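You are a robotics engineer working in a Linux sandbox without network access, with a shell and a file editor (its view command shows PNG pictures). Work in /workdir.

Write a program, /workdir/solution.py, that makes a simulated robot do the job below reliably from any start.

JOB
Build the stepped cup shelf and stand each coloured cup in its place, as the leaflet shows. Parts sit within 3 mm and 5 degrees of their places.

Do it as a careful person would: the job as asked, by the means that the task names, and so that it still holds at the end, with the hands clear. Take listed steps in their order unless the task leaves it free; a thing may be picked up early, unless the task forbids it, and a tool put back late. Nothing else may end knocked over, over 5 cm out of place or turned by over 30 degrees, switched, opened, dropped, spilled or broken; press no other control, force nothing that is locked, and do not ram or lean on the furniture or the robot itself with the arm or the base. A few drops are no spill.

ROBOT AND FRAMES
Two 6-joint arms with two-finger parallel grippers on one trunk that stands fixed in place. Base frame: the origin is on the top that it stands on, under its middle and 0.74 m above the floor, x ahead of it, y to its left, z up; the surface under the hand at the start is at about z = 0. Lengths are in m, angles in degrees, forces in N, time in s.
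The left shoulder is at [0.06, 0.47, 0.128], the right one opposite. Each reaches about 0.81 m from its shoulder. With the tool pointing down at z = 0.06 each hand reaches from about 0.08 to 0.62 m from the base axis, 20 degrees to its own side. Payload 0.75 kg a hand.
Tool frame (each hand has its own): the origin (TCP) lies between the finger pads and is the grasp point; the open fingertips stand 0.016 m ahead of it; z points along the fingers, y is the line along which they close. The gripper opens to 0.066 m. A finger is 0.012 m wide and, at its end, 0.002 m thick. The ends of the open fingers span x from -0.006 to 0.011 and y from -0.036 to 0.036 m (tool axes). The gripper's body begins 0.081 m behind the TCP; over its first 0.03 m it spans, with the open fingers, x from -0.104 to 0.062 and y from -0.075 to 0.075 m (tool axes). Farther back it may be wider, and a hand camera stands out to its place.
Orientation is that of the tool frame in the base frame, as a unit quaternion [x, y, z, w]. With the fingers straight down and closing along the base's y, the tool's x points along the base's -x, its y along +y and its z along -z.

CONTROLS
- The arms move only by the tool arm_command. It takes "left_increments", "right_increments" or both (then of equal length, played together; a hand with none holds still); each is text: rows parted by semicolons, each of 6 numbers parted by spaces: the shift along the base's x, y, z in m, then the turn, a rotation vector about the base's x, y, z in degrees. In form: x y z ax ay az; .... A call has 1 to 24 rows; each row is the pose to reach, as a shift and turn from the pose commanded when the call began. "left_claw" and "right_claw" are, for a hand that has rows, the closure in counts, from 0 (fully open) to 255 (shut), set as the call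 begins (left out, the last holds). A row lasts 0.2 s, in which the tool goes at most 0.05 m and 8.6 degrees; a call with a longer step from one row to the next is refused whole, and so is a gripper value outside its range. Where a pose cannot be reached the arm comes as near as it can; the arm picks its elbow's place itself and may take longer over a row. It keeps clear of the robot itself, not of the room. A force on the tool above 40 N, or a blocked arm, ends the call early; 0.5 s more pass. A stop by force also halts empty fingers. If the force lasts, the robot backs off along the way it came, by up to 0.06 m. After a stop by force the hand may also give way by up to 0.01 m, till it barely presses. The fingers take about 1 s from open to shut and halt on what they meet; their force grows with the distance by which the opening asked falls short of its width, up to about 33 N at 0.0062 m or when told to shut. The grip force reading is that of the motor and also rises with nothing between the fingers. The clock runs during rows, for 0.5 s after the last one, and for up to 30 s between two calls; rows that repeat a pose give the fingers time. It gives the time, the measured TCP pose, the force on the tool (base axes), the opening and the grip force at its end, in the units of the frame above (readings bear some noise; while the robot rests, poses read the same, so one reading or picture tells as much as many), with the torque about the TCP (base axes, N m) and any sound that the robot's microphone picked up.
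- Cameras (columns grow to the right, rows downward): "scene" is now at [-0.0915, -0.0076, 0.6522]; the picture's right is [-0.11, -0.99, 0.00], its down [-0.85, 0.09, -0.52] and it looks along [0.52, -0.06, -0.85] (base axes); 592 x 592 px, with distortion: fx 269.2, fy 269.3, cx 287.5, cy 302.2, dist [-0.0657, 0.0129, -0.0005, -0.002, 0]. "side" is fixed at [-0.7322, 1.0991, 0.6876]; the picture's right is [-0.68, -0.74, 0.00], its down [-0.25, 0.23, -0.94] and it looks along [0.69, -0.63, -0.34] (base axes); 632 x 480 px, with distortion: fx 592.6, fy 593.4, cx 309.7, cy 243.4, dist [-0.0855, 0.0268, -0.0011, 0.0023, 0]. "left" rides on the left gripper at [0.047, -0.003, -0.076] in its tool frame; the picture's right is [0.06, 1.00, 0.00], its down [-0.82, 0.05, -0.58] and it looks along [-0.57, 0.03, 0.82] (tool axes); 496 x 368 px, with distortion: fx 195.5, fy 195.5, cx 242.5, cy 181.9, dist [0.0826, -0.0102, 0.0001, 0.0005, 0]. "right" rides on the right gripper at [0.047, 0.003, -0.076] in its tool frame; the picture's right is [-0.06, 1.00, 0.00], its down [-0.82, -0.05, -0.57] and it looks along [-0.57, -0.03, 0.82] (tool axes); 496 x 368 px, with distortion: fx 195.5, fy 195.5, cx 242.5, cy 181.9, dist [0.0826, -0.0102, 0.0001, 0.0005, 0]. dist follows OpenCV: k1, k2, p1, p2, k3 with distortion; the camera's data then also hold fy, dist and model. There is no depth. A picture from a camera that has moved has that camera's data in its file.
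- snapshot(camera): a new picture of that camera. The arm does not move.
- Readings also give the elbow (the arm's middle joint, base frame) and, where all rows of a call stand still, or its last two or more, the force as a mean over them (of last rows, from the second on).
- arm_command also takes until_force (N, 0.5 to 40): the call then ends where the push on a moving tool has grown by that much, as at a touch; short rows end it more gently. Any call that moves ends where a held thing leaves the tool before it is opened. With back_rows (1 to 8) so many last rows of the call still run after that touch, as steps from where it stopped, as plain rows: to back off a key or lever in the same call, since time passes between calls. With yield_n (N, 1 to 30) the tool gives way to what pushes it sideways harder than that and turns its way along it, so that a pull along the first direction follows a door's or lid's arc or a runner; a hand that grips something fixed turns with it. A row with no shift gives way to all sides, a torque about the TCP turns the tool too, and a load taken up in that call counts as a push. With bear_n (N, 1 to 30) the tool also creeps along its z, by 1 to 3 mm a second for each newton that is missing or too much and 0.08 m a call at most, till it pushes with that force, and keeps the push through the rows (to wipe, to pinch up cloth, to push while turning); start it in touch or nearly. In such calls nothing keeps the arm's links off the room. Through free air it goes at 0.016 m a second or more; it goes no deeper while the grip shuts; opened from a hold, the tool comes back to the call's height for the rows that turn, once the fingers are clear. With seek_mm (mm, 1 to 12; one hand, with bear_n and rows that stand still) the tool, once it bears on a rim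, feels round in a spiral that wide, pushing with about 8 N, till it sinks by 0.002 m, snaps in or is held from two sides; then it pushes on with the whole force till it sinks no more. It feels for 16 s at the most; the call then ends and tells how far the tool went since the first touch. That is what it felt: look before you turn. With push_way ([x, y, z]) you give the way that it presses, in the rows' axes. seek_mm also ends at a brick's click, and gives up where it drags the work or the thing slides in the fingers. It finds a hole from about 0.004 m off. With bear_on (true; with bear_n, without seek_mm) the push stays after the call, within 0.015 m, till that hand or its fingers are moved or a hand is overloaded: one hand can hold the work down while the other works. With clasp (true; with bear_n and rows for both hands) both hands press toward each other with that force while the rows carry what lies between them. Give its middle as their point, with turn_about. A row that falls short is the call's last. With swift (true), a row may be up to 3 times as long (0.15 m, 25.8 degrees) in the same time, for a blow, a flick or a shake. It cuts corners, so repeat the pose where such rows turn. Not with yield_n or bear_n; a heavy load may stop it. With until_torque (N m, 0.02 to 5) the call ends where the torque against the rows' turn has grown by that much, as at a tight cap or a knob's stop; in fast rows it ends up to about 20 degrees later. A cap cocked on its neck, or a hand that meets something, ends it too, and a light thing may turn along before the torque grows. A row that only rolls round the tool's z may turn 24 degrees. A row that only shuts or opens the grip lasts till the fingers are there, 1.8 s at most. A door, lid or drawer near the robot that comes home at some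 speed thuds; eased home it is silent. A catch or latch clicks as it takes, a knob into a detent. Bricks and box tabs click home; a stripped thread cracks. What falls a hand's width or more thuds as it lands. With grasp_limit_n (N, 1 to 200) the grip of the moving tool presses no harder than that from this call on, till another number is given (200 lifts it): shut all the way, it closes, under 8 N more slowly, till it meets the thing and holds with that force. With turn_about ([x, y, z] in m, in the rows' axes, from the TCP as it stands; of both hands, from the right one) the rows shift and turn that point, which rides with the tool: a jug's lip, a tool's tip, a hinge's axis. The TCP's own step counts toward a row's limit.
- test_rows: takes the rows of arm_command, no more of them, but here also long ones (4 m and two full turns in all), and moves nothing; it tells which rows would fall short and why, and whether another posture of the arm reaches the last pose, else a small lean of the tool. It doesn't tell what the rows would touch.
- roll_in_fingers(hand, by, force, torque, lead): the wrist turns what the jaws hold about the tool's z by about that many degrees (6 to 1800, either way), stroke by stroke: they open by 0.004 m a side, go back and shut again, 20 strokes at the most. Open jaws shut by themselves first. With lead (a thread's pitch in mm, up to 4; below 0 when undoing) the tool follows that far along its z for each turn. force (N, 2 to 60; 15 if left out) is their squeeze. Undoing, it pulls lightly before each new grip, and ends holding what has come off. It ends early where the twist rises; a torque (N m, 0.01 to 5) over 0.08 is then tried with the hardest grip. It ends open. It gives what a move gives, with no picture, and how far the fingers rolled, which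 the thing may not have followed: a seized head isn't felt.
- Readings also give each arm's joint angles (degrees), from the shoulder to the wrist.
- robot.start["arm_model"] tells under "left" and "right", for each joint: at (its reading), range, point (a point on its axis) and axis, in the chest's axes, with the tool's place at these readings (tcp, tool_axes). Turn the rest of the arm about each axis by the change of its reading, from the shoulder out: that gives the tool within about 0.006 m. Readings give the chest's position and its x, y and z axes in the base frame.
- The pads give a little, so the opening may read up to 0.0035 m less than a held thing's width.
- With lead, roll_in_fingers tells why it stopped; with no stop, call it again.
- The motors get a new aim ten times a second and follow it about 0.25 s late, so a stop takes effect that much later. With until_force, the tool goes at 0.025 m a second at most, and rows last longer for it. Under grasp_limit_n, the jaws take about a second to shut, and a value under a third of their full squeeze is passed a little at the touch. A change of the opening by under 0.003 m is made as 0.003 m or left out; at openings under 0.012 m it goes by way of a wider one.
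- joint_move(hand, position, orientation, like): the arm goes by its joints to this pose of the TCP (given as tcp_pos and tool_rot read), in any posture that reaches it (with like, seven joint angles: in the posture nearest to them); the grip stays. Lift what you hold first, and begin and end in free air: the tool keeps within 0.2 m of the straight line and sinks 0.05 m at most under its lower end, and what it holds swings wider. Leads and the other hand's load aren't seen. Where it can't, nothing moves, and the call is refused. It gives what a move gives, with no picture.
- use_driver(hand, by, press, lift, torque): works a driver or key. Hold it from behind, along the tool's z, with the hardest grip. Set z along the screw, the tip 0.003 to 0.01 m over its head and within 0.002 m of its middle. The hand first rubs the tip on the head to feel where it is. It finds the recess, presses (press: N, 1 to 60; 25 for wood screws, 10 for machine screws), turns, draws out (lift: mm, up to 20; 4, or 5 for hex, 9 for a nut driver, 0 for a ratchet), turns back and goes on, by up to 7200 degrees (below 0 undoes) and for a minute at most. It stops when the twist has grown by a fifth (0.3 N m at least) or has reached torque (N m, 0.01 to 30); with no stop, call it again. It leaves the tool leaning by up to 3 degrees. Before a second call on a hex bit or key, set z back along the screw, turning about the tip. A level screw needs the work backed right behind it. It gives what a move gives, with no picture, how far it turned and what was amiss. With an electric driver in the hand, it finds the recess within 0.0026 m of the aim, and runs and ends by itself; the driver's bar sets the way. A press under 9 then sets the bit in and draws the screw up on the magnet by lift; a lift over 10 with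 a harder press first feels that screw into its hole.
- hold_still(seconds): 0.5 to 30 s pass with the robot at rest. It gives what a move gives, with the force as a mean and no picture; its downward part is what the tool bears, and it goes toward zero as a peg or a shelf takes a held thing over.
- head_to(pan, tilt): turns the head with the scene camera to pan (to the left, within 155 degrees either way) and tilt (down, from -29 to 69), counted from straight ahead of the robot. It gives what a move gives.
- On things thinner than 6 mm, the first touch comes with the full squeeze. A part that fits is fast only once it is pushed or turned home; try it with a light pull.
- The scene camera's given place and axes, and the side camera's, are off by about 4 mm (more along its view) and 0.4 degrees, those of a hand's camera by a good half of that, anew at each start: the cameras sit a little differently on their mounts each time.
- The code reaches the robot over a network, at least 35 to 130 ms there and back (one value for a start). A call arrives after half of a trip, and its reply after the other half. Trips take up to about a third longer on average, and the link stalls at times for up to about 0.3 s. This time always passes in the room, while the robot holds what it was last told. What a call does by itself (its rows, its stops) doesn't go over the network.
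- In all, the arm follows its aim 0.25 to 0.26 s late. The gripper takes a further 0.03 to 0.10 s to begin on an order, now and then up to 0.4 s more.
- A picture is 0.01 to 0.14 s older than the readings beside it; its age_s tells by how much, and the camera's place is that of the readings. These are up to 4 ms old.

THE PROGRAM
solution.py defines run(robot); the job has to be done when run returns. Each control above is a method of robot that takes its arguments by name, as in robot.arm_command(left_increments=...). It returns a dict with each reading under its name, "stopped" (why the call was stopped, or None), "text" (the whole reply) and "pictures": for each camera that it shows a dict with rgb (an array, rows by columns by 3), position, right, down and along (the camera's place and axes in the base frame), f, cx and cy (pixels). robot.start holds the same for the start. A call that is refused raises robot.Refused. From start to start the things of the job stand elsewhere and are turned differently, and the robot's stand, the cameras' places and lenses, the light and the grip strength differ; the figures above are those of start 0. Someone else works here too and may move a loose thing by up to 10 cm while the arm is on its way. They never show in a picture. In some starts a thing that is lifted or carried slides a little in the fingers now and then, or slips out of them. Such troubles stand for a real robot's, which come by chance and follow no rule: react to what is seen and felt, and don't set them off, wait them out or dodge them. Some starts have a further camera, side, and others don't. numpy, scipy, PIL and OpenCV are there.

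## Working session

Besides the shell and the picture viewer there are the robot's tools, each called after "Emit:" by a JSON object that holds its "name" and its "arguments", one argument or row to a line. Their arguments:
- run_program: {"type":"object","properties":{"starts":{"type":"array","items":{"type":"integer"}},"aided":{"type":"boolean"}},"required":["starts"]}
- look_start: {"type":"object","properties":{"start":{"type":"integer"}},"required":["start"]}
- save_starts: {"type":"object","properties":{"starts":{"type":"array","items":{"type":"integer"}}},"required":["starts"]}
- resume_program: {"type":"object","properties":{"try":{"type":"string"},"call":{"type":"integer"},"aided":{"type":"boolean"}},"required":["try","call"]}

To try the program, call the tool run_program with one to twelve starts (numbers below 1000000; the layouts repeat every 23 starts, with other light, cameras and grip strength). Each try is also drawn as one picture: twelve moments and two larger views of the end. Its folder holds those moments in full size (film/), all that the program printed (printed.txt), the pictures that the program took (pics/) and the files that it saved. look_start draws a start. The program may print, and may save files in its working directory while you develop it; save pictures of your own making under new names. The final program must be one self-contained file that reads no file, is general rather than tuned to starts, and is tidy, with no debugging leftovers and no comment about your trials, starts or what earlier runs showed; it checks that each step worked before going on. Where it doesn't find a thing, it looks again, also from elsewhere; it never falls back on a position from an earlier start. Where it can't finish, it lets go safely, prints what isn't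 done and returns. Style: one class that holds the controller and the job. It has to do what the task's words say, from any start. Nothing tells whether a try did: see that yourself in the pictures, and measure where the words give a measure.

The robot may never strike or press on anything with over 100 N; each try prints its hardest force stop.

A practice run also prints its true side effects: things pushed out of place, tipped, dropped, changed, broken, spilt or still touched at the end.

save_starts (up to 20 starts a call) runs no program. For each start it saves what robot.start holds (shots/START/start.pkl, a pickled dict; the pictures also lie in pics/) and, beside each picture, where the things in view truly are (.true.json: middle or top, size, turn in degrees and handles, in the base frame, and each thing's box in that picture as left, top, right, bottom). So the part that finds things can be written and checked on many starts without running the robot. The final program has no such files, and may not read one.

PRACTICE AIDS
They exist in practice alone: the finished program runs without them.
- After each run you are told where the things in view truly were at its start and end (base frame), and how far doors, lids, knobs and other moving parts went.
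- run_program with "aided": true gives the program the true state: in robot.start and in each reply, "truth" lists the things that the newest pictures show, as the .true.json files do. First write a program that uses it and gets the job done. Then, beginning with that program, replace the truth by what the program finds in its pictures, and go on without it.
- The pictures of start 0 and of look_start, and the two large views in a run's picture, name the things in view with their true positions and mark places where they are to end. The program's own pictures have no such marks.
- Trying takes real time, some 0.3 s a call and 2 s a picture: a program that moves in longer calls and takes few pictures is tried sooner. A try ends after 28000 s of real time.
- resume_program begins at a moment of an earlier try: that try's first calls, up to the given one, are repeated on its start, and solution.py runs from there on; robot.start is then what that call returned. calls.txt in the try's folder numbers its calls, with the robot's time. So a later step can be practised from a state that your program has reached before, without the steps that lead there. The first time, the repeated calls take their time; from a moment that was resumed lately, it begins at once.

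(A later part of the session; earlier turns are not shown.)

```bash
cd /workdir && cat src/d_survey.py src/f_plan.py
```

```text
    # ------------------------------------------------------------------ finding things

    def without(self, *parts):
        return [other for other in self.parts if all(other is not part for part in parts)]

    def those(self, *states):
        return [part for part in self.parts if part.state in states]

    def on_map(self, view, layer, level):
        """A layer of the picture as seen from above, for things at this height."""
        cells = np.c_[MAP_X.ravel(), MAP_Y.ravel(), np.full(MAP_X.size, level)]
        return self.sample(layer, self.project(view, cells).reshape(*MAP_X.shape, 2))

    def unexplained(self, view, parts):
        """The pixels in which none of these parts shows."""
        mask = view.free.copy()
        for part in parts:
            for piece in self.shapes[part.kind].pieces:
                self.cover(view, mask, moved(part.pose, piece))
        return mask

    def tint(self, view, material):
        """How much each pixel differs from the table toward the material, from 0 to 1."""
        shown = self.on_map(view, view.free, 0) > 0
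        middle = shown & (np.hypot(MAP_X - 250, MAP_Y / 2) < 260)
        table = np.median(self.on_map(view, view.image, 0)[middle if middle.sum() > 5000 else shown], 0)
        (mix, excess), light = TINTS[material], view.image.sum(2)
        tint = np.clip((view.image @ np.float32(mix) / (light + 30) - table @ mix / (table.sum() + 30)) / excess, 0, 1)
        return tint * np.clip(4 * light / table.sum() - 1.4, 0, 1) if material == "white" else tint

    def search(self, view, group, turns, known):
        """The likeliest shifts and turns on the table for a group of parts, given as it would rest at the origin."""
        level, eye = group[0].pose[2, 3], view.eye[:3, 3]
        like = np.where(self.unexplained(view, known), self.tint(view, self.shapes[group[0].kind].material), 0.25)
        evidence = np.float32(self.on_map(view, like - 0.25, level) - 0.25) * self.table
        size = max(self.shapes[part.kind].radius + norm(part.pose[:2, 3]) for part in group)
        half = int(size / CELL) + 10

        def template(near, turn):
            inside = np.zeros((2 * half + 1,) * 2, np.float32)
            for part in group:
                for piece in self.shapes[part.kind].pieces:
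                    sight = moved(pose(*near, rz=turn) @ part.pose, piece) - eye
                    flat = (eye[:2] + sight[:, :2] * (level - eye[2]) / sight[:, 2:] - near) / CELL + half
                    cv2.fillConvexPoly(inside, cv2.convexHull(flat[:, ::-1].round().astype(np.int32)), 1)
            around = cv2.dilate(inside, np.ones((7, 7))) - inside
            return inside / inside.sum() - 0.7 * around / around.sum()

        def best_turns(near):
            """For every cell the best score and its turn, with the parts seen as they would be at this spot."""
            scores = np.array([cv2.filter2D(evidence, -1, template(near, turn), borderType=cv2.BORDER_CONSTANT)
                               for turn in turns])
            return (scores.max(0) + 0.15) * self.table, np.take(turns, scores.argmax(0))

        rough, found = best_turns(eye[:2] + (0.6 * eye[2], 0))[0], []
        while len(found) < 4 and rough.max() > max([0.1] + [0.6 * score for score, _ in found]):
            near = MAP_X.flat[rough.argmax()], MAP_Y.flat[rough.argmax()]
            nearby = np.hypot(MAP_X - near[0], MAP_Y - near[1]) < max(35, 0.7 * size)
            rough[nearby] = 0
            scores, turned = best_turns(near)
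            cell = (scores * nearby).argmax()
            found.append((scores.flat[cell], pose(MAP_X.flat[cell], MAP_Y.flat[cell], rz=turned.flat[cell])))
        return found

    def colour(self, view, place):
        """The colour of the cup that stands at this pose."""
        pixels = self.project(view, moved(place, np.vstack([ring(6, 14), ring(12, 14)])))[None]
        shown = self.sample(view.image, pixels)[self.sample(view.free, pixels) > 0]
        shares = np.median(shown, 0) if len(shown) else np.ones(3)
        return min(CUPS, key=lambda name: norm(shares / (shares.sum() + 1e-6) - CUPS[name]))

    def measure(self, view, part, doubt, ignored=()):
        """Fits a part; a cup has to have its colour, and what has slots to tell its ends apart is tried both ways round."""
        def slots(result):
            edge = result.edge
            return edge.votes[edge.dark].sum() - 0.3 * edge.weight[edge.dark].sum() if edge else 0

        turns = (0, 180) if part.kind in ("plinth", "long", "medium") else (0,)
        results = [self.refit(view, [Record(kind=part.kind, pose=part.pose @ pose(rz=turn))], doubt, [part, *ignored])
                   for turn in turns]
        self.note2 = [(round(float(r.score), 1), round(float(slots(r)), 1), round(float(r.match), 2)) for r in results]
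        result = max(results, key=lambda result: result.score + 2 * slots(result))
        if part.kind in CUPS and result.match and self.colour(view, result.places[0]) != part.kind:
            result.match = 0
        return result

    def locate(self, view, group, rests):
        """Looks anywhere on the table for a group of parts that would rest at the origin in these poses."""
        def models(place):
            return [Record(kind=part.kind, pose=place @ rest) for part, rest in zip(group, rests)]

        kind = group[0].kind
        turns = range(-30, 31, 4) if kind == "leaflet" else range(0, 180 if len(group) in (1, 8) else 360, 4)
        turns = (0,) if kind in CUPS else turns
        doubt = (5, 5, 6, 4, 4, 3) if kind in BOARDS else (15, 15, 6, 0.4, 2, 6) if kind == "leaflet" else (5, 5, 3, 0.4, 0.4, 3)
        found = []
        for score, place in self.search(view, models(pose()), turns, self.without(*group)):
            result = (self.refit(view, models(place), doubt, group) if group[1:]
                      else self.measure(view, models(place)[0], doubt, group))
            if result.match > 0.2 and all(norm((other.pose - result.places[0])[:3, 3]) > 25 for other in self.without(*group)):
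                found.append((score + result.match, score, result))
        self.note = [(round(float(s), 2), round(float(r.match), 2)) for _, s, r in sorted(found, key=lambda f: -f[0])]
        merit, _, result = max(found, key=lambda entry: entry[0], default=(0, 0, None))
        if merit < 0.6:
            return False
        for part, place in zip(group, result.places):
            part.pose = place
        self.parts = self.without(*group) + group
        return True

    def find_table(self, view):
        """Finds the table's far and right edges, beyond which walls may stand."""
        red, green, blue = np.moveaxis(self.on_map(view, view.image / (view.image.sum(2)[..., None] + 30), 0), 2, 0)
        bare = np.uint8((green - blue > 0.085) & (red + blue < 2 * green - 0.04))
        _, labels, stats, _ = cv2.connectedComponentsWithStats(cv2.morphologyEx(bare, cv2.MORPH_OPEN, np.ones((9, 9))))
        top = labels == 1 + stats[1:, cv2.CC_STAT_AREA].argmax()
        sides = ConvexHull(np.c_[MAP_X[top], MAP_Y[top]]).equations
        self.walls = sides[sides[:, 0] - sides[:, 1] > 0.5]
        self.table = (np.stack([MAP_X, MAP_Y], 2) @ self.walls[:, :2].T + self.walls[:, 2]).max(2) < 0

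    def find_clutter(self, view):
        """Maps what else lies on the table, and where it is known to be bare."""
        light = np.log(self.on_map(view, view.image.sum(2), 0) + 30)
        marks = np.abs(light - cv2.GaussianBlur(light, (0, 0), 2)) > 0.075

        def shown(parts):
            return cv2.erode(self.on_map(view, self.unexplained(view, parts), 0), np.ones((9, 9))) > 0

        self.clutter = marks & shown(self.parts)
        # A board may lie on battens, which then stick out from under it.
        _, heaps = cv2.connectedComponents(np.uint8(~shown([part for part in self.parts if part.kind in BOARDS])))
        propped = np.isin(heaps, heaps[cv2.dilate(np.uint8(self.clutter), np.ones((5, 5))) > 0]) & (heaps > 0)
        self.bare = self.table & ~self.clutter & ~propped & shown(self.those("fixed", "racked"))

    def scene_view(self):
        for arm in self.arms:
            self.park(arm)
        return self.mask_arms(self.make_view(self.robot.snapshot(camera="scene")["pictures"]["scene"]))

    def mask_arms(self, view):
        for arm in self.arms:
            joints = [frame[:3, 3] for frame in self.frames(arm, arm.joints)]
            for start, end in zip(joints[1:], joints[2:]):
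                self.cover(view, view.free, np.vstack([point + grid(*[(-30, 30)] * 3) for point in (start, end)]))
        return view

    def overviews(self):
        """Pictures of the table: from the head, then from the hands at several places."""
        yield self.scene_view()
        for x, y in ((330, 300), (330, -300), (300, 100), (300, -100), (100, 250), (100, -250), (380, 450), (380, -450)):
            arm = self.arms[y < 0]
            self.travel(arm, pose(x, y, 310, rz=np.degrees(np.arctan2(y - arm.shoulder[1, 3], x - 60))) @ pose(ry=155))
            yield self.look(arm)

    def survey(self):
        """Finds the leaflet and all parts, the largest first."""
        def group(kind, state, places):
            return [self.make_part(kind, state, pose(*place)) for place in places]

        wanted = [group("leaflet", "fixed", [(0, 0, 0)]), [self.plinth], group("long", "loose", [(0, 0, 12)]),
                  group("upright", "racked", grid((-75, -25, 25, 75), (-44, 44), (44,))),
                  *(group(kind, "loose", [(0, 0, 12)]) for kind in ("medium", "short")),
                  *(group(kind, "loose", [(0, 0, 15.5)]) for kind in (*CUPS, "white"))]
        self.robot.head_to(pan=-8, tilt=55)
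        first = None
        for view in self.overviews():
            if first is None:
                first = view
                self.find_table(view)
            wanted = [parts for parts in wanted if not self.locate(view, parts, [part.pose for part in parts])]
            if all(parts[0].kind == "leaflet" for parts in wanted):
                break
        else:
            raise RuntimeError("cannot find: " + ", ".join(parts[0].kind for parts in wanted))
        self.rack = self.make_part("rack", "fixed", self.those("racked")[0].pose @ pose(75, 44, -36))
        self.parts.append(self.rack)
        self.find_clutter(first)
        self.plinth.pose = upright_at(self.plinth.pose, 12)

    # ------------------------------------------------------------------ planning

    @staticmethod
    def seat(step):
        """Where the step's part belongs, in the plinth's frame."""
        kind, x, tier = STEPS[step]
        return pose(x, 0, 12 + TIER * tier + (28 if kind == "upright" else -6 if kind in BOARDS else 15.3))

    @staticmethod
    def grasps(kind, shifts):
        """Poses of the tool in a part's frame, closing across its width, each with its lean and its shift along the part."""
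        height = 2 if kind in CUPS else 4.5 if kind in BOARDS else 8
        leans, rolls = range(-30 if kind in BOARDS else 0, 41, 10), (0, 180) if kind in ("long", "medium") else (0,)
        return [(lean, shift, pose(shift, 0, height, rz=roll) @ pose(ry=180 - lean) @ pose(-2.5, 0, -8))
                for lean, roll, shift in product(leans, rolls, shifts)]

    def best_turn(self, arm, kind, place, grasp, obstacles, near=None):
        """Of the turns that leave the part as it is, the one that suits the arm best, and its ease.

        Among turns that suit about as well, the one nearest to these joint angles is taken.
        """
        turns = range(0, 360, 15) if kind in CUPS else (0,) if kind in ("long", "medium") else (0, 180)
        points, options, best = self.hand_points(OPENING), [], (-np.inf, -np.inf, 0)
        for turn in turns:
            joints = self.solve(arm, place @ pose(rz=turn) @ grasp)
            options.append((self.slack(joints) / 15, 0 if near is None else norm(joints - near) / 1500, turn))
        for slack, detour, turn in sorted(options, reverse=True):
            if min(slack, 1) - detour > best[0]:
                ease = self.ease(arm, place @ pose(rz=turn) @ grasp, points, obstacles)
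                best = max(best, (ease - detour, ease, turn), key=lambda entry: entry[0])
        return best[1:]

    def plan(self, part, start, goal, others, shifts=(0,)):
        """The best way to carry a part between two poses among the other parts, or None.

        A hand that leans far sees little of what lies under it, and a grasp that has failed is avoided.
        """
        obstacles, plans = self.obstacles(others), []
        for arm, (lean, shift, grasp) in product(self.arms, self.grasps(part.kind, shifts)):
            taking, turn = self.best_turn(arm, part.kind, start, grasp, obstacles)
            putting = taking > 0 and self.best_turn(arm, part.kind, goal, grasp, obstacles)[0]
            cost = np.exp(-3 * taking) + np.exp(-3 * putting) + 0.003 * abs(lean - 10) + 0.012 * max(lean - 15, 0)
            cost += abs(shift) / 200 + 0.12 * part.failures.count((arm.name, lean))
            if putting > 0:
                plans.append(Record(arm=arm, part=part, grasp=grasp, turn=turn, lean=lean, cost=cost))
        return min(plans, key=lambda plan: plan.cost, default=None)

    def plan_later(self, part, start):
        """The way to carry a part to its seat when its turn has come and the shelf has grown."""
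        shelf = [Record(kind=STEPS[step][0], pose=self.site @ self.seat(step)) for step in range(part.step)]
        others = [other for other in self.without(part) if other.state == "fixed"
                  or other.state != "built" and (other.step or len(STEPS) - 4) > part.step]
        return self.plan(part, start, self.site @ self.seat(part.step), [Record(kind="plinth", pose=self.site), *shelf, *others])

    def plan_aside(self, part, reserved, limit):
        """A bare spot clear of the reserved plinth poses, from which building in costs under the limit, and the way there."""
        free = cv2.dilate(np.uint8(self.bare | self.clutter), np.ones((7, 7))) & ~self.clutter
        for other in self.without(part) + [Record(kind="plinth", pose=place) for place in reserved]:
            for piece in self.shapes[other.kind].pieces:
                cells = (moved(other.pose, piece)[:, :2] - (MAP_X[0, 0], MAP_Y[0, 0])) / CELL
                cv2.fillConvexPoly(free, cv2.convexHull(cells[:, ::-1].round().astype(np.int32)), 0)
        room = cv2.distanceTransform(np.pad(free, 1), cv2.DIST_L2, 5)[1:-1, 1:-1] * CELL
        half = BOARDS[part.kind][0] / 2 - 20 if part.kind in BOARDS else 0
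        spots = grid(range(-20, 460, 20), range(-560, 440, 20), range(0, 360, 15) if half else (0,))
        along = np.c_[np.cos(np.radians(spots[:, 2])), np.sin(np.radians(spots[:, 2]))]
        axis = spots[:, None, :2] + along[:, None] * np.linspace(-half, half, 9)[:, None]
        margin = self.sample(room, (axis - (MAP_X[0, 0], MAP_Y[0, 0]))[..., ::-1] / CELL).min(1)
        cost = norm(spots[:, :2] - part.pose[:2, 3], axis=1) + 5 * np.maximum(65 - margin, 0)
        cost += 0.5 * norm(spots[:, :2] - self.site[:2, 3], axis=1) + 30 * (1 - along @ part.pose[:2, 0]) * (half > 0)
        cost[(margin < (46 if half else 42)) | (norm(np.abs(spots[:, :2]) - self.arms[0].shoulder[:2, 3], axis=1) < 250)] = np.inf
        best = None
        for _ in range(30):
            if np.isinf(cost.min()):
                break
            x, y, turn = spots[cost.argmin()]
            cost[(norm(spots[:, :2] - (x, y), axis=1) < 45) & (along @ along[cost.argmin()] > 0.7)] = np.inf
            spot = pose(x, y, self.shapes[part.kind].height / 2, rz=turn)
            later = self.plan_later(part, spot)
            shifts = {0, half // 2, -half // 2}
            plan = later and later.cost < limit and self.plan(part, part.pose, spot, self.without(part), shifts)
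            if plan and (best is None or plan.cost + later.cost < best[0]):
                best = plan.cost + later.cost, plan, spot
            if plan and later.cost < (0.4 if part.kind in CUPS else 0.3):
                break
        return best and best[1:]

    def plan_slide(self):
        """The plinth's ways to where both arms reach, the best first: its poses, and the loose parts in the way."""
        start, others, ways = self.plinth.pose, self.without(self.plinth), []
        obstacles = [self.obstacles([other]) for other in others]
        footprint = grid(np.linspace(-155, 155, 13), np.linspace(-52, 52, 5), (-4, 10))

        def gaps(points):
            return np.array([self.gaps(points, each)[:len(self.shapes[other.kind].solids)].min()
                             for other, each in zip(others, obstacles)])

        wanted = np.minimum(gaps(moved(start, footprint)) - 2, 14)
        for x, side, powers in product(SITE_X, (1, -1), ((1, 1, 1), *permutations((1, 1, 2.5)), *permutations((1, 2.5, 2.5)))):
            way = np.array([x, SITE_Y + 10 * side, 90 * side]) - (*start[:2, 3], heading(start))
            way[2] = (way[2] + 180) % 360 - 180
            path = [pose(dx, dy) @ start @ pose(rz=turn) for dx, dy, turn in way * np.linspace(0, 1, 13)[:, None] ** powers]
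            points = np.vstack([moved(place, footprint) for place in path])
            lack = wanted - gaps(points)
            touched = self.sample(np.uint8(self.clutter), ((points[:, :2] - (MAP_X[0, 0], MAP_Y[0, 0])) / CELL)[None, :, ::-1])
            cost = norm(way[:2]) / 150 + abs(way[2]) / 60 + 0.3 * touched.sum() + 0.1 * np.ptp(powers)
            cost += sum((1 if other.kind in CUPS else 2.5) if other.state == "loose" else 1 + short
                        for other, short in zip(others, lack) if short > 0)
            ways.append((cost, path, [other for other, short in zip(others, lack) if short > 0 and other.state == "loose"]))
        return [way[1:] for way in sorted(ways, key=lambda way: way[0])]

    def plan_stroke(self, path):
        """The arm and the pinch on one of the plinth's ends with which it follows the path farthest, and how far."""
        obstacles, points, strokes = self.obstacles(self.without(self.plinth)), self.hand_points(20), []
        for arm, end, roll, lean in product(self.arms, (1, -1), (90, -90), (0, 15, -15)):
            pinch = pose(143.25 * end, 0, 5.5, rz=roll) @ pose(ry=180 - lean) @ pose(-3, 0, -16)
            eases, before = [], self.solve(arm, path[0] @ pinch)
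            for place in path:
                ease, joints = self.ease(arm, place @ pinch, points, obstacles), self.solve(arm, place @ pinch)
                if ease < 0.15 or np.abs(joints - before).max() > 60:
                    break
                eases, before = eases + [ease], joints
            pull, aside, _ = moved(inv(path[0]) @ path[-1], (143 * end, 0, 0)) - (143 * end, 0, 0)
            merit = 0.7 * (pull * end > 0) + min(abs(aside) / 20, 3) - abs(lean) / 15
            if len(eases) > 1:
                strokes.append((len(eases) + min(eases) + merit, arm, pinch, len(eases)))
        return strokes and max(strokes, key=lambda stroke: stroke[0])[1:]
```

```bash
cd /workdir && cat src/e_arm.py
```

```text
    # ------------------------------------------------------------------ the arms

    def make_arm(self, name, side):
        arm = Record(name=name, shoulder=pose(60, 470 * side, 128), offsets=np.zeros(12), bias=np.zeros(6),
                     shifts=[], held=None, grip=None, taken=None, spot=None, setbacks=0, adrift=False)
        self.heed(arm, self.robot.start)
        arm.mount = inv(self.frames(arm, arm.joints)[-1]) @ self.make_view(self.robot.start["pictures"][name]).eye
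        self.guess_command(arm)
        return arm

    @staticmethod
    def frames(arm, joints):
        frames = [arm.shoulder]
        for (link, axis), angle in zip(LINKS, joints):
            frames.append(frames[-1] @ pose(*link, *np.eye(3)[axis] * angle))
        return frames[1:]

    @staticmethod
    def inverse(arm, tool):
        """The joint angles for a pose; out of reach, the elbow's angle leaves its range."""
        wrist = tool[:3, 3] - LINKS[5][0][2] * tool[:3, 2] - arm.shoulder[:3, 3]
        (ahead, _, rise), lower = LINKS[2][0], LINKS[3][0][2] + LINKS[4][0][2]
        upper, skew = np.hypot(ahead, rise), np.arctan2(ahead, rise)
        bend = np.arccos(np.clip((wrist @ wrist - upper ** 2 - lower ** 2) / (2 * upper * lower), -1, 1))
        lean = np.arctan2(norm(wrist[:2]), wrist[2]) - np.arctan2(lower * np.sin(bend), upper + lower * np.cos(bend))
        waist, shoulder, elbow = np.degrees([np.arctan2(wrist[1], wrist[0]), lean - skew, bend + skew])
        rest = (pose(rz=waist) @ pose(ry=shoulder + elbow)).T @ tool
        return np.r_[waist, shoulder, elbow, np.degrees([np.arctan2(rest[1, 2], rest[0, 2]),
                                                         np.arccos(np.clip(rest[2, 2], -1, 1)),
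                                                         np.arctan2(rest[2, 1], -rest[2, 0])])]

    def sag(self, arm, joints):
        """How far the soft joints give under the arm's weight."""
        frames = self.frames(arm, joints)
        moment = 0.4 * np.cross(frames[5][:3, 2], (0, 0, -1))
        upper, lower = np.sin(np.radians([joints[1] + 11, joints[1] + joints[2]]))
        return np.array([0, 1.2 * upper + 0.6 * lower, 0.5 * lower, moment @ frames[3][:3, 2], moment @ frames[4][:3, 1], 0])

    def guess_command(self, arm):
        arm.command = self.frames(arm, arm.joints - self.sag(arm, arm.joints))[-1]

    def tool(self, arm, offsets=None):
        """Where the tool truly is, as far as the pictures have told."""
        offsets = arm.offsets if offsets is None else offsets
        return self.frames(arm, arm.joints + offsets[:6])[-1] @ pose(*offsets[6:])

    def solve(self, arm, tool):
        """What the joints read when the tool truly has this pose."""
        return self.inverse(arm, tool @ pose(*-arm.offsets[6:])) - arm.offsets[:6]

    def heed(self, arm, reply):
        read = pose(*np.multiply(reply[arm.name + "_tcp_pos"], 1000))
        read[:3, :3] = Rotation.from_quat(reply[arm.name + "_tool_rot"]).as_matrix()
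        arm.joints, arm.width = self.inverse(arm, read), reply[arm.name + "_width"] * 1000
        if arm.held:
            arm.held.pose = self.tool(arm) @ arm.grip

    @staticmethod
    def rows(arm, poses):
        """The argument that commands the poses, one to a row."""
        rows = [np.r_[(aim - arm.command)[:3, 3] / 1000, numbers(aim @ inv(arm.command))[3:]] for aim in poses]
        return {arm.name + "_increments": "; ".join(" ".join(f"{number:.5f}" for number in row) for row in rows)}

    def send(self, arm, poses, **options):
        for first in range(0, len(poses), 24):
            batch = poses[first:first + 24]
            reply = self.robot.arm_command(**self.rows(arm, batch), **options)
            self.heed(arm, reply)
            arm.command = batch[-1]
            if reply["stopped"] or "out of reach" in reply["text"]:
                self.guess_command(arm)
                arm.adrift = True
                raise RuntimeError(f"the {arm.name} arm has stopped short: {reply['stopped'] or 'out of reach'}")

    def drive(self, arm, path):
        """Runs the arm through joint readings, commanding as much more as weight and friction take."""
        poses, push, path = [arm.command], np.zeros(6), np.clip(path, *JOINT_RANGE)
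        for before, joints in zip([arm.joints, *path], path):
            push = np.clip(push + 4 * (joints - before), -FRICTION, FRICTION)
            aim = self.frames(arm, joints - self.sag(arm, joints) + arm.bias + push)[-1]
            poses += between(poses[-1], aim, 45, 8)
        self.send(arm, poses[1:])
        if norm((self.frames(arm, arm.joints)[-1] - self.frames(arm, path[-1])[-1])[:3, 3]) > 28:
            arm.adrift = True
            raise RuntimeError(f"the {arm.name} arm is held up")

    def follow(self, arm, stops, step=15):
        """Moves the tool on straight lines through the poses."""
        stops = [self.tool(arm), *stops]
        self.drive(arm, [self.solve(arm, tool) for a, b in zip(stops, stops[1:]) for tool in between(a, b, step, 4)])

    def miss(self, arm, target):
        """How far what the hand holds, or else the fingertips, are from where the target pose puts them."""
        points = moved(arm.grip, self.shapes[arm.held.kind].points) if arm.held else grid((0,), (-30, 30), (16,))
        error = moved(self.tool(arm), points) - moved(target, points)
        return norm(error[:, :2], axis=1).max(), error[:, 2].mean()

    def settle(self, arm, target, tolerance, depth=2.0):
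        """Moves through free air to the pose, and again while the readings are too far off, sideways or in height."""
        blocked = 0
        for attempt in range(10):
            self.follow(arm, [target])
            aside, above = self.miss(arm, target)
            if max(aside / tolerance, abs(above) / depth) < 1 + 0.25 * max(attempt - 4, 0):
                return
            blocked = blocked + 1 if above > 5 else 0
            if blocked > 2:
                break
            if blocked < 2:
                arm.bias = np.clip(arm.bias + 0.3 * np.clip(self.solve(arm, target) - arm.joints, -1, 1), -1, 1)
        if blocked or aside > 4:
            raise RuntimeError(f"the {arm.name} hand does not get to its place")

    def claw(self, arm, opening, force=200):
        self.send(arm, [arm.command], grasp_limit_n=force, **{arm.name + "_claw": round(255 * (1 - opening / OPENING))})

    # ------------------------------------------------------------------ keeping clear

    def obstacles(self, parts):
        """The planes of all the parts' solids, the table and the walls, and where each solid's planes begin."""
        solids = [planes @ inv(part.pose) for part in parts for planes in self.shapes[part.kind].solids]
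        solids += [np.array([[-x, -y, 0, 10 - offset]]) for x, y, offset in self.walls] + [np.array([[0, 0, 1, 20]])]
        return np.vstack(solids), np.cumsum([0] + [len(planes) for planes in solids[:-1]])

    @staticmethod
    def gaps(points, obstacles):
        """How far the points stay from each solid."""
        planes, starts = obstacles
        return np.maximum.reduceat(planes[:, :3] @ points.T + planes[:, 3:], starts).min(1)

    def hand_points(self, opening, kind=None, grip=None):
        """Points all over the gripper and what it holds, in the tool's frame."""
        fingers = [grid((low, high), side * (opening / 2 + np.array([0, thick])), (z,))
                   for low, high, thick, z in FINGER_BODY for side in (1, -1)]
        load = [moved(grip, self.shapes[kind].points[::14])] if kind else []
        return np.vstack([*fingers, *load, GRIPPER_BODY])

    def clearance(self, arm, joints, points, obstacles):
        frames = self.frames(arm, joints + arm.offsets[:6])
        return self.gaps(np.vstack([moved(frames[5], points), moved(frames[3], FOREARM)]), obstacles).min()

    def slack(self, joints):
        return min((joints - JOINT_RANGE[0]).min(), (JOINT_RANGE[1] - joints).min())

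    def ease(self, arm, tool, points, obstacles, lifts=(0, HOVER)):
        """How well the tool can take a pose and rise from it: 1 with room to spare, below 0 not at all."""
        postures = [self.solve(arm, pose(z=lift) @ tool) for lift in lifts]
        ease = min(1, *(self.slack(joints) / 15 for joints in postures))
        if ease > 0:
            ease = min(ease, *((self.clearance(arm, joints, points, obstacles) - 2) / 15 for joints in postures))
        return ease if ease <= 0 or self.permitted(arm, pose(z=lifts[0]) @ tool) else -1

    def raised(self, arm, tool, height):
        """The joints for the pose lifted to a height, and drawn toward the shoulder as far as that takes."""
        tool = pose(z=max(height - tool[2, 3], 0)) @ tool
        inward = (arm.shoulder - tool)[:2, 3]
        for _ in range(40):
            if self.solve(arm, tool)[2] > JOINT_RANGE[0, 2]:
                break
            tool = pose(*inward * 0.015) @ tool
        return np.clip(self.solve(arm, tool), *JOINT_RANGE)

    def way(self, arm, target, height):
        """The joint readings on the way to a pose: up to a height, across and down."""
        stops = [arm.joints, self.raised(arm, self.tool(arm), height), self.raised(arm, target, height), self.solve(arm, target)]
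        path = [joints for a, b in zip(stops, stops[1:])
                for joints in np.linspace(a, b, 2 + int(norm((b - a) / (3, 3, 3.3, 5, 5, 5))))[1:]]
        return path[:-1] + [(path[-2] + path[-1]) / 2, path[-1]]

    def permitted(self, arm, tool):
        """Whether the robot lets the tool come this near to its own shoulder, with a margin."""
        inward, key = (arm.shoulder - tool)[:2, 3], (arm.name, *self.solve(arm, tool).round())
        if norm(inward) < 225 and key not in self.permits:
            path = np.array(self.way(arm, pose(*6 * inward / norm(inward)) @ tool, 200))
            poses = [self.frames(arm, joints)[-1] for joints in path[np.linspace(0, len(path) - 1, 24).astype(int)]]
            self.permits[key] = "robot's body" not in self.robot.test_rows(**self.rows(arm, poses))["text"]
        return self.permits.get(key, True)

    def travel(self, arm, target, lowest=100):
        """Brings the tool to a pose, over the height at which it keeps clearest of everything."""
        if arm.adrift:
            self.take_bearings(arm)
        if not np.allclose(target, self.parking(arm)):
            self.park(self.arms[arm is self.arms[0]])
        points = self.hand_points(arm.width, arm.held and arm.held.kind, arm.grip)
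        obstacles, ways = self.obstacles(self.without(arm.held)), []
        for height in range(lowest, 400, 35):
            path = self.way(arm, target, height)
            room = np.array([self.clearance(arm, joints, points, obstacles) for joints in path])
            ways.append(((np.maximum(30 - room, 0) ** 3).sum() / 100 + len(path), room.min(), path))
            if room.min() > 30:
                break
        _, self.note3, path = min(ways, key=lambda way: way[0])
        self.drive(arm, path)

    def take_bearings(self, arm):
        """After a stop the commanded pose is known only roughly; a move by the joints, out in the open, sets it."""
        arm.adrift = False
        self.park(arm)
        self.heed(arm, self.robot.joint_move(hand=arm.name, position=(arm.command[:3, 3] / 1000).tolist(),
                                             orientation=Rotation.from_matrix(arm.command[:3, :3]).as_quat().tolist(),
                                             like=np.insert(arm.joints, 2, 0).tolist()))

    @staticmethod
    def parking(arm):
        return pose(PARKING[0], PARKING[1] * np.sign(arm.shoulder[1, 3]), PARKING[2], ry=180)

    def parked(self, arm):
        return norm((self.tool(arm) - self.parking(arm))[:3, 3]) < 30

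    def park(self, arm):
        """Takes the arm out of the other's way and out of the head camera's view."""
        if not self.parked(arm):
            self.travel(arm, self.parking(arm), 100 if self.table is not None else 300)

    # ------------------------------------------------------------------ the hand cameras

    def hand_view(self, arm):
        """A picture from the hand, with the fingers masked; it tells how the camera and a held part sit."""
        view = self.make_view(self.robot.snapshot(camera=arm.name)["pictures"][arm.name])
        arm.joints = self.inverse(arm, view.eye @ inv(arm.mount))
        tool = self.tool(arm)
        if arm.width > OPENING - 0.5 and len(arm.shifts) < 3:
            view.eye = tool @ arm.mount
            result = self.refit(view, [Record(kind="fingers", pose=tool)], (2.5, 2.5, 2.5, 0, 0, 0), frame=tool)
            if result.match > 0.45:
                arm.shifts.append(numbers(inv(result.places[0]) @ tool)[:3])
        view.eye = tool @ pose(*np.median(arm.shifts or [(0, 0, 0)], 0)) @ arm.mount
        if arm.held:
            self.see_grip(arm, view)
        for piece, side in product(FINGER_SHADE, (1, -1)):
            self.cover(view, view.free, moved(tool, np.add(piece, (0, arm.width / 2, 0)) * (1, side, 1)))
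        return view

    def register(self, arm, view):
        """Sets the camera's pose by the shelf, and learns the arm's offsets from that as a Kalman filter does."""
        def shift(x, y, turn):
            return pose(x, y) @ self.plinth.pose @ pose(rz=turn) @ inv(self.plinth.pose)

        shelf, tool, own = self.those("built"), self.tool(arm), np.arange(12) + 12 * (arm is self.arms[1])
        effect = np.zeros((6, 27))
        effect[:, own] = np.transpose([numbers(inv(self.tool(arm, arm.offsets + change)) @ tool) for change in np.eye(12)])
        effect[:, 24:] = np.transpose([numbers(inv(tool) @ shift(*change) @ tool) for change in np.eye(3)])
        root = np.linalg.cholesky(effect @ self.covariance @ effect.T + np.diag(LEEWAY) ** 2)
        result = self.fit(view, shelf, tool, root)
        if result.count < 40 or result.match < 0.25:
            return False
        self.covariance[own, own] += np.square(ARM_DRIFT)
        self.doubt_shelf(0.1)
        effect, news, evidence = inv(root) @ effect, result.certainty - 0.99 * np.eye(6), result.certainty @ result.state
        # If the picture differs too much from what was expected, the shelf has been nudged.
        self.note6 = evidence @ inv(news + news @ effect @ self.covariance @ effect.T @ news) @ evidence
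        if self.note6 > 40:
            self.doubt_shelf(2)
        self.covariance = inv(inv(self.covariance) + effect.T @ news @ effect)
        change, camera = self.covariance @ effect.T @ evidence, inv(tool) @ view.eye
        for each, offsets in zip(self.arms, change[:24].reshape(2, 12)):
            each.offsets += offsets
        motion = shift(*change[24:])
        for part in shelf:
            part.pose = motion @ part.pose
        view.eye = self.tool(arm) @ camera
        return True

    def doubt_shelf(self, shift):
        """Allows for the shelf having shifted by about so much."""
        self.covariance[24:, 24:] += np.diag((shift, shift, shift / 3.5)) ** 2

    def see_grip(self, arm, view):
        """Measures how the held part sits in the fingers, in which it may have turned or slid down."""
        tool, part, best = self.tool(arm), arm.held, 0.17
        believed, doubt = tool @ arm.grip, np.array((4, 0.8, 5, 1, 1.5 if part.kind in CUPS else 4, 1))
        for drop, scale in ((0, 1), (0, 2.5), (8, 1.5), (16, 1.5), (24, 1.5)):
            model = Record(kind=part.kind, pose=pose(z=-drop) @ believed)
            result = self.refit(view, [model], doubt * scale, [part], tool @ pose(z=8))
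            if result.match > best + 0.08:
                best, arm.grip = result.match, inv(tool) @ result.places[0]
            if best > 0.45:
                break
        part.pose = tool @ arm.grip

    def lose_shelf(self):
        """Has the shelf looked for, unless that has just been done."""
        if not self.shelf_sure:
            self.shelf_lost = True
            raise RuntimeError("the shelf is not where it was")

    def look(self, arm, focus=None):
        """Takes a picture from the hand and brings what is held, the shelf and the loose things nearby up to date.

        The part in focus is left to the caller, but for the plinth: that has to be seen.
        """
        view = self.hand_view(arm)
        near = self.site is not None and not self.shelf_lost and norm((self.plinth.pose - view.eye)[:2, 3]) < 380
        view.shelf_seen = (focus is self.plinth or near) and self.register(arm, view)
        if focus is self.plinth and not view.shelf_seen:
            self.lose_shelf()
        if arm.held:
            arm.held.pose = self.tool(arm) @ arm.grip
        for group in [self.those("racked"), *([part] for part in self.those("loose"))]:
            if any(norm((part.pose - view.eye)[:3, 3]) < 330 for part in group) and group[0] is not focus:
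                result = self.refit(view, group, (6, 6, 1.5, 0.7, 0.7, 2))
                if result.count > 25 and result.match > 0.35:
                    for part, place in zip(group, result.places):
                        part.pose = place
        return view
```

```bash
cd /workdir && cat src/g_job.py; cat t11.py
```

```text
    # ------------------------------------------------------------------ handling parts

    def find(self, group, rests, *views):
        """Looks for parts that are not where they were: in the pictures at hand, then from one place after another."""
        if not any(self.locate(view, group, rests) for view in chain(views, self.overviews())):
            raise RuntimeError(f"the {group[0].kind} part is nowhere to be seen")

    def find_part(self, part, *views):
        if part.state == "racked":
            group, place = self.those("racked"), inv(part.pose) @ self.rack.pose
            self.find(group, [pose(z=8) @ inv(self.rack.pose) @ each.pose for each in group], *views)
            self.rack.pose = part.pose @ place
        else:
            rest = pose(z=6, ry=90) if part.kind == "upright" else pose(z=self.shapes[part.kind].height / 2)
            self.find([part], [rest], *views)

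    def inspect(self, arm, part):
        """Measures a part from close by, and returns by how much its pose has changed."""
        view = self.look(arm, part if part.state == "loose" else None)
        doubt = (2, 2, 1, 2, 2, 2) if part.state == "racked" else (8, 8, 5, 4, 4, 3) if part.kind in BOARDS else (8, 8, 3, 1, 1, 0)
        result = self.measure(view, part, doubt)
        if result.match < 0.25:
            self.find_part(part, view)
            raise RuntimeError(f"the {part.kind} part has moved")
        change, part.pose = numbers(inv(part.pose) @ result.places[0]), result.places[0]
        return norm(change[:3]), norm(change[3:])

    def pick(self, plan):
        arm, part, grasp = plan.arm, plan.part, plan.grasp
        part.pose = part.pose @ pose(rz=plan.turn)
        self.travel(arm, part.pose @ pose(z=HOVER) @ grasp)
        for _ in range(3):
            shift, turn = self.inspect(arm, part)
            if turn > 20 or self.ease(arm, part.pose @ grasp, self.hand_points(OPENING), self.obstacles(self.without(part))) < 0:
                raise RuntimeError(f"the {part.kind} part lies otherwise than planned")
            if shift < 10 and turn < 5:
                break
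            self.follow(arm, [part.pose @ pose(z=HOVER) @ grasp])
        self.settle(arm, part.pose @ pose(z=36) @ grasp, 1.3)
        self.follow(arm, [part.pose @ grasp], 12)
        if self.miss(arm, part.pose @ grasp)[1] > 4.5:
            raise RuntimeError(f"a finger came down on something beside the {part.kind} part")
        self.claw(arm, 0, CUP_GRIP if part.kind in CUPS else 200)
        if abs(arm.width - (39 if part.kind in CUPS else 57)) > 4:
            raise RuntimeError(f"the fingers have missed the {part.kind} part")
        arm.taken = self.tool(arm)
        slid = numbers(inv(arm.taken) @ part.pose @ grasp)
        arm.held, arm.grip, part.state = part, pose(slid[0], 0, slid[2], ry=slid[4]) @ inv(grasp), "held"
        part.origin = arm.taken @ arm.grip
        self.follow(arm, [pose(z=HOVER) @ arm.taken], 12)

    def release(self, arm):
        """Opens the hand and lifts it clear."""
        if arm.held:
            arm.held.state, arm.held = "loose", None
        self.claw(arm, OPENING)
        self.follow(arm, [pose(z=HOVER) @ self.tool(arm)], 12)

    def take_back(self, arm):
        """Lets go of the held part where it was taken, with the hand turned as it was then."""
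        tool = pose(*(arm.held.origin - arm.taken @ arm.grip)[:3, 3]) @ arm.taken
        self.travel(arm, pose(z=HOVER) @ tool)
        self.follow(arm, [pose(z=2) @ tool], 6)
        arm.held.pose = arm.held.origin
        self.release(arm)

    def put(self, arm):
        """Sets the held part down on the spot that the arm is bound for or, if there is none, in its seat."""
        part, spot, obstacles = arm.held, arm.spot, self.obstacles(self.without(arm.held))
        joined = part.kind == "upright" and (spot is None or abs(spot[2, 2]) > 0.9) or part.kind in BOARDS and spot is None

        def goal():
            return self.plinth.pose @ self.seat(part.step) if spot is None else spot

        def tool(lift, x=0, y=0, spin=0):
            return pose(z=lift) @ goal() @ pose(x, y, rz=spin + turn) @ inv(arm.grip)

        def feasible(*place):
            return self.ease(arm, tool(*place), self.hand_points(OPENING), obstacles, (0,)) > -0.15

        def look_from(*place):
            self.follow(arm, [tool(*place)])
            seen = self.look(arm).shelf_seen
            if arm.width < 30:
                raise RuntimeError(f"the {part.kind} part has slipped out")
            if spot is not part.origin and not feasible(0):
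                arm.spot = part.origin
                raise RuntimeError(f"the {part.kind} part has turned too far in the fingers")
            return seen

        def take_aim():
            seen = look_from(42)
            if spot is None and part.kind in BOARDS:
                # A board hides what lies under it, so the hand looks from both sides of the shelf.
                seen += sum(look_from(42, 0, y) for y in (75, -75) if feasible(42, 0, y))
            if spot is None and not seen:
                self.lose_shelf()
            if spot is None:
                (self.follow(arm, [tool(28)]) if part.kind in BOARDS else look_from(20 if joined else 9))

        def height():
            return self.miss(arm, tool(0))[1]

        _, turn = self.best_turn(arm, part.kind, goal(), inv(arm.grip), obstacles, arm.joints)
        self.travel(arm, tool(46))
        for offer in OFFERS:
            take_aim()
            if not joined:
                self.settle(arm, tool(1.5), 0.6 if spot is None else 2, 1.3)
                return self.let_go(arm)
            # The first push is a light one, so that a tenon that misses its slot does no harm.
            self.settle(arm, tool(15.5, *offer), 0.8)
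            self.follow(arm, [tool(3, *offer)], 4)
            if height() < 9:
                self.follow(arm, [tool(-2.5, *offer)], 4)
            if height() < 4:
                return self.let_go(arm)
            self.doubt_shelf(0.4)
        arm.spot = part.origin
        raise RuntimeError(f"the {part.kind} part does not go home")

    def let_go(self, arm):
        """Releases a part that has been set down; in its seat it counts as built in if it is seen to sit there."""
        part = arm.held
        self.release(arm)
        if arm.spot is not None:
            return
        for shift in ((0, 0, 0), (0, 40, 25), (0, -80, 0)):
            if any(shift):
                self.follow(arm, [pose(*self.plinth.pose[:3, :3] @ shift) @ self.tool(arm)])
            result = self.refit(self.look(arm, part), [part], (2, 2, 2, 1, 1, 0) if part.kind in CUPS else (2, 2, 3, 2, 2, 2))
            if result.match > 0.25:
                break
        else:
            return self.find_part(part)
        part.pose, seat = result.places[0], self.plinth.pose @ self.seat(part.step)
        error, tilt = (part.pose - seat)[:3, 3], norm(part.pose[:2, 2])
        self.note5 = (inv(seat) @ part.pose)[:3, 3], np.degrees(part.pose[:2, 2])
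        part.seatings += 1
        allowed = min(1.1 + 0.3 * part.seatings, 2.3) if part.kind in CUPS else 4
        if norm(error[:2]) < allowed and -6 < error[2] < 5 - tilt * self.shapes[part.kind].radius and tilt < 0.07:
            part.pose, part.state = seat, "built"

    def carry(self, plan, spot=None):
        plan.arm.spot, plan.arm.setbacks = spot, 0
        plan.part.failures.append((plan.arm.name, plan.lean))
        self.pick(plan)
        self.put(plan.arm)
        plan.part.failures.pop()

    def put_aside(self, part, reserved, limit=np.inf):
        """Moves a part to a better spot on the table, and tells whether there was one."""
        found = self.plan_aside(part, reserved, limit)
        if found:
            self.carry(*found)
        return bool(found)

    def build_in(self, step):
        """Tells whether the step is done; if it is not, carries its part to the seat."""
        if any(part.step == step for part in self.those("built")):
            return True
        kind, seat = STEPS[step][0], self.plinth.pose @ self.seat(step)
        choice = [part for part in self.those("loose", "racked") if part.kind == kind and (kind == "upright" or part.step == step)]
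        choice.sort(key=lambda part: (part.state != "loose", len(part.failures) // 2, norm((part.pose - self.plinth.pose)[:2, 3])))
        plan = next(filter(None, (self.plan(part, part.pose, seat, self.without(part)) for part in choice)), None)
        if not plan:
            choice[0].step = step
            if not self.put_aside(choice[0], [self.site]):
                raise RuntimeError(f"neither hand gets at the {kind} part")
            return False
        plan.part.step = step
        if kind in BOARDS:
            # With the hand still empty, a look from where the board is to go tells how the arm errs there.
            _, turn = self.best_turn(plan.arm, kind, seat, plan.grasp, self.obstacles(self.parts))
            self.travel(plan.arm, seat @ pose(z=35, rz=turn) @ plan.grasp)
            self.look(plan.arm, self.plinth)
        self.carry(plan)
        return False

    # ------------------------------------------------------------------ the plinth

    def hover_over_shelf(self, arm, distance, lean, roll):
        toward = (self.plinth.pose - arm.shoulder)[:2, 3]
        top, azimuth = max(part.pose[2, 3] for part in self.those("built")), np.degrees(np.arctan2(toward[1], toward[0]))
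        tool = pose(*self.plinth.pose[:2, 3], 0.7 * top, rz=azimuth) @ pose(ry=180 - lean - max(norm(toward) - 600, 0) / 12)
        tool = tool @ pose(rz=roll) @ pose(*-arm.mount[:3, 3] - distance * SIGHT)
        self.travel(arm, self.frames(arm, self.raised(arm, tool, 0) + arm.offsets[:6])[-1], 205)

    def calibrate(self, arm):
        """Looks at the plinth from several sides, which tells how far the arm's readings are off."""
        for viewpoint in VIEWPOINTS:
            self.hover_over_shelf(arm, *viewpoint)
            view = self.look(arm, self.plinth)
        if self.measure(view, self.plinth, (1, 1, 1, 0.3, 0.3, 0.3)).places[0][:2, 0] @ self.plinth.pose[:2, 0] < 0:
            self.plinth.pose = self.plinth.pose @ pose(rz=180)
        return True

    def find_shelf(self):
        """Finds the shelf anew after it has shifted: near where it was, or else anywhere."""
        arm = min(self.arms, key=lambda arm: (bool(arm.held), norm((self.tool(arm) - self.plinth.pose)[:2, 3])))
        self.doubt_shelf(5)
        self.hover_over_shelf(arm, *VIEWPOINTS[0])
        if not self.register(arm, self.hand_view(arm)):
            shelf, before = [self.plinth, *(part for part in self.those("built") if part is not self.plinth)], self.plinth.pose
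            rests = [pose(z=12) @ inv(before) @ part.pose for part in shelf]
            self.find(shelf, rests)
            base = upright_at(self.plinth.pose, 0) @ pose(rz=180 * (self.plinth.pose[:2, 0] @ before[:2, 0] < 0))
            for part, rest in zip(shelf, rests):
                part.pose = base @ rest
            self.hover_over_shelf(arm, *VIEWPOINTS[0])
            self.look(arm, self.plinth)
        self.shelf_lost, self.shelf_sure = False, True

    def slide_plinth(self):
        """Tells whether both arms reach the plinth; if not, clears a part out of its way or pulls at one end."""
        (x, y), side = self.plinth.pose[:2, 3], self.plinth.pose[1, 0]
        if SITE_X[0] - 20 < x < SITE_X[-1] + 25 and abs(y - SITE_Y - 10 * side) < 28 and abs(side) > 0.975:
            self.site = self.plinth.pose
            return True
        for path, in_the_way in self.plan_slide():
            self.site = path[-1]
            if in_the_way and self.put_aside(in_the_way[0], path):
                return False
            stroke = not in_the_way and self.plan_stroke(path)
            if stroke:
                self.drag(path, *stroke)
                return False
        raise RuntimeError("the plinth cannot be moved within reach of both hands")

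    def drag(self, path, arm, pinch, count):
        """Pinches the plinth between its end and the end slot, and draws it along the path."""
        self.travel(arm, pose(z=35) @ self.plinth.pose @ pinch)
        self.look(arm, self.plinth)
        self.claw(arm, 19.5)
        self.settle(arm, pose(z=13) @ self.plinth.pose @ pinch, 0.9)
        self.follow(arm, [self.plinth.pose @ pinch], 6)
        if self.miss(arm, self.plinth.pose @ pinch)[1] > 3.5:
            raise RuntimeError("the finger has missed the plinth's slot")
        self.claw(arm, 0)
        self.shelf_lost = True
        self.follow(arm, [place @ pinch for place in path[1:count]], 10)
        self.follow(arm, [self.tool(arm)])
        self.plinth.pose = upright_at(self.tool(arm) @ inv(pinch), 12)
        self.claw(arm, 17)
        self.recover()

    def make_room(self):
        """Moves a part that the grown shelf would keep the hands from; tells whether there is none."""
        for part in self.those("loose"):
            plan = self.plan_later(part, part.pose)
            cost = plan.cost if plan else np.inf
            if cost > (0.5 if part.kind in CUPS else 0.4) and self.put_aside(part, [self.site], cost - 0.12):
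                return False
        return True

    # ------------------------------------------------------------------ the job

    def recover(self):
        """Gets the hands clear, finds what has been lost, and puts down what is still held."""
        for arm in self.arms:
            part = arm.held
            if part and arm.width < 30:
                fallen = norm((part.pose - part.origin)[:2, 3]) > 25
                self.release(arm)
                part.pose = part.origin
                if fallen:
                    self.find_part(part)
            elif not self.parked(arm):
                if not part and arm.width > 30:
                    self.claw(arm, OPENING)
                self.follow(arm, [pose(z=40) @ self.tool(arm)], 8)
                if not part:
                    self.claw(arm, OPENING)
        if self.shelf_lost:
            self.find_shelf()
        for arm in self.arms:
            if arm.held:
                arm.setbacks += 1
                if arm.setbacks > 2:
                    if arm.spot is not None:
                        self.clutter |= np.hypot(MAP_X - arm.spot[0, 3], MAP_Y - arm.spot[1, 3]) < 10
                    arm.spot = arm.held.origin
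                if arm.spot is arm.held.origin and (arm.held.kind != "upright" or arm.setbacks > 4):
                    self.take_back(arm)
                else:
                    self.put(arm)

    def persist(self, attempt, *arguments, tries=12):
        """Repeats an attempt till it tells that it is done, and recovers from whatever goes wrong in it."""
        trouble = None
        for _ in range(tries):
            try:
                self.shelf_sure = False
                if trouble:
                    self.recover()
                trouble = None
                if attempt(*arguments):
                    return
            except (RuntimeError, self.robot.Refused) as error:
                trouble = error
        raise RuntimeError(trouble or "it takes too many tries")

    def assign(self):
        """Gives each cup and board its step; of the white cups the one nearer the shelf goes first."""
        for part in sorted(self.those("loose"), key=lambda part: norm(part.pose[:2, 3] - (SITE_X[1], SITE_Y))):
            taken = [other.step for other in self.parts]
            part.step = next(step for step, (kind, _, _) in enumerate(STEPS) if kind == part.kind and step not in taken)

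    def build(self):
        if self.table is None:
            self.survey()
            self.assign()
            for arm in self.arms[::-1]:
                self.persist(self.calibrate, arm)
        if len(self.those("built")) == 1:
            self.persist(self.slide_plinth, tries=24)
            self.persist(self.make_room)
        for step in range(len(STEPS)):
            self.persist(self.build_in, step)

    def work(self):
        """Does as much of the job as can be done, takes the hands clear, and tells what is left."""
        try:
            self.build()
        except (RuntimeError, self.robot.Refused) as error:
            print(f"Cannot go on: {error}.")
        for arm in self.arms * 3:
            with suppress(RuntimeError, self.robot.Refused):
                if arm.held:
                    self.take_back(arm)
                self.park(arm)
        done = [part.step for part in self.those("built")]
        left = [f"{step + 1} ({kind})" for step, (kind, _, _) in enumerate(STEPS) if step not in done]
        print("Steps not done: " + ", ".join(left) if left else "The shelf is built and the cups stand in their places.")
from dev import *
import types
B=ShelfBuilder.__new__(ShelfBuilder); B.shapes=B.make_shapes()
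I=[]
loc=B.locate
def locate(v,g,r):
    global out
    ok=loc(v,g,r); d=min((g[0].pose[:3,3]-np.array(t['centre'])*1000 for t in T),key=norm)
    out+=f' |{g[0].kind[:2]} '+' '.join('%.0f/%.0f'%(100*a,100*b) for a,b in B.note[:2])+(' e%.0f'%norm(d) if norm(d)<40 else '')+('' if ok else ' MISSED'); return ok
B.locate=locate; B.robot=Record(head_to=lambda **k:0)
for s in map(int,sys.argv[1:]):
    t0=time.time(); T=truth(s); out=f'{s}'
    v=B.make_view(survey(s)[1][0]['pictures']['scene']); B.overviews=lambda:[v]; B.robot.start=survey(s)[0]; B.arms=[B.make_arm('left',1),B.make_arm('right',-1)]
    for a in B.arms: a.joints=B.inverse(a,pose(280,a.shoulder[1,3]*48/47,300,ry=180))
    B.mask_arms(v)
    B.parts=[B.make_part(k,"fixed",p) for k,p in (('post',pose()),('foot',pose(60,470)),('foot',pose(60,-470)))]; B.plinth=B.make_part("plinth","built",pose(z=12))
    try: B.survey()
    except RuntimeError as e: print(e); B.find_clutter(v)
    print(out,'%.0fs'%(time.time()-t0))
    pickle.dump({k:getattr(B,k) for k in ('parts','plinth','walls','table','clutter','bare')},open(f'v/w{s}.pkl','wb'))
    im=B.on_map(v,v.image,0).astype(np.uint8); im[~B.bare]//=2; im[B.clutter]=(255,0,255); cv2.imwrite(f'v/w{s}.png',im[::-1,::-1,::-1])
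    cv2.imwrite(f'v/d{s}.png',draw(v,[B.refit(v,[p],(.1,)*6) for p in B.parts if p.kind in BOARDS or p.kind=='leaflet'],3)[300:1200,800:])
```

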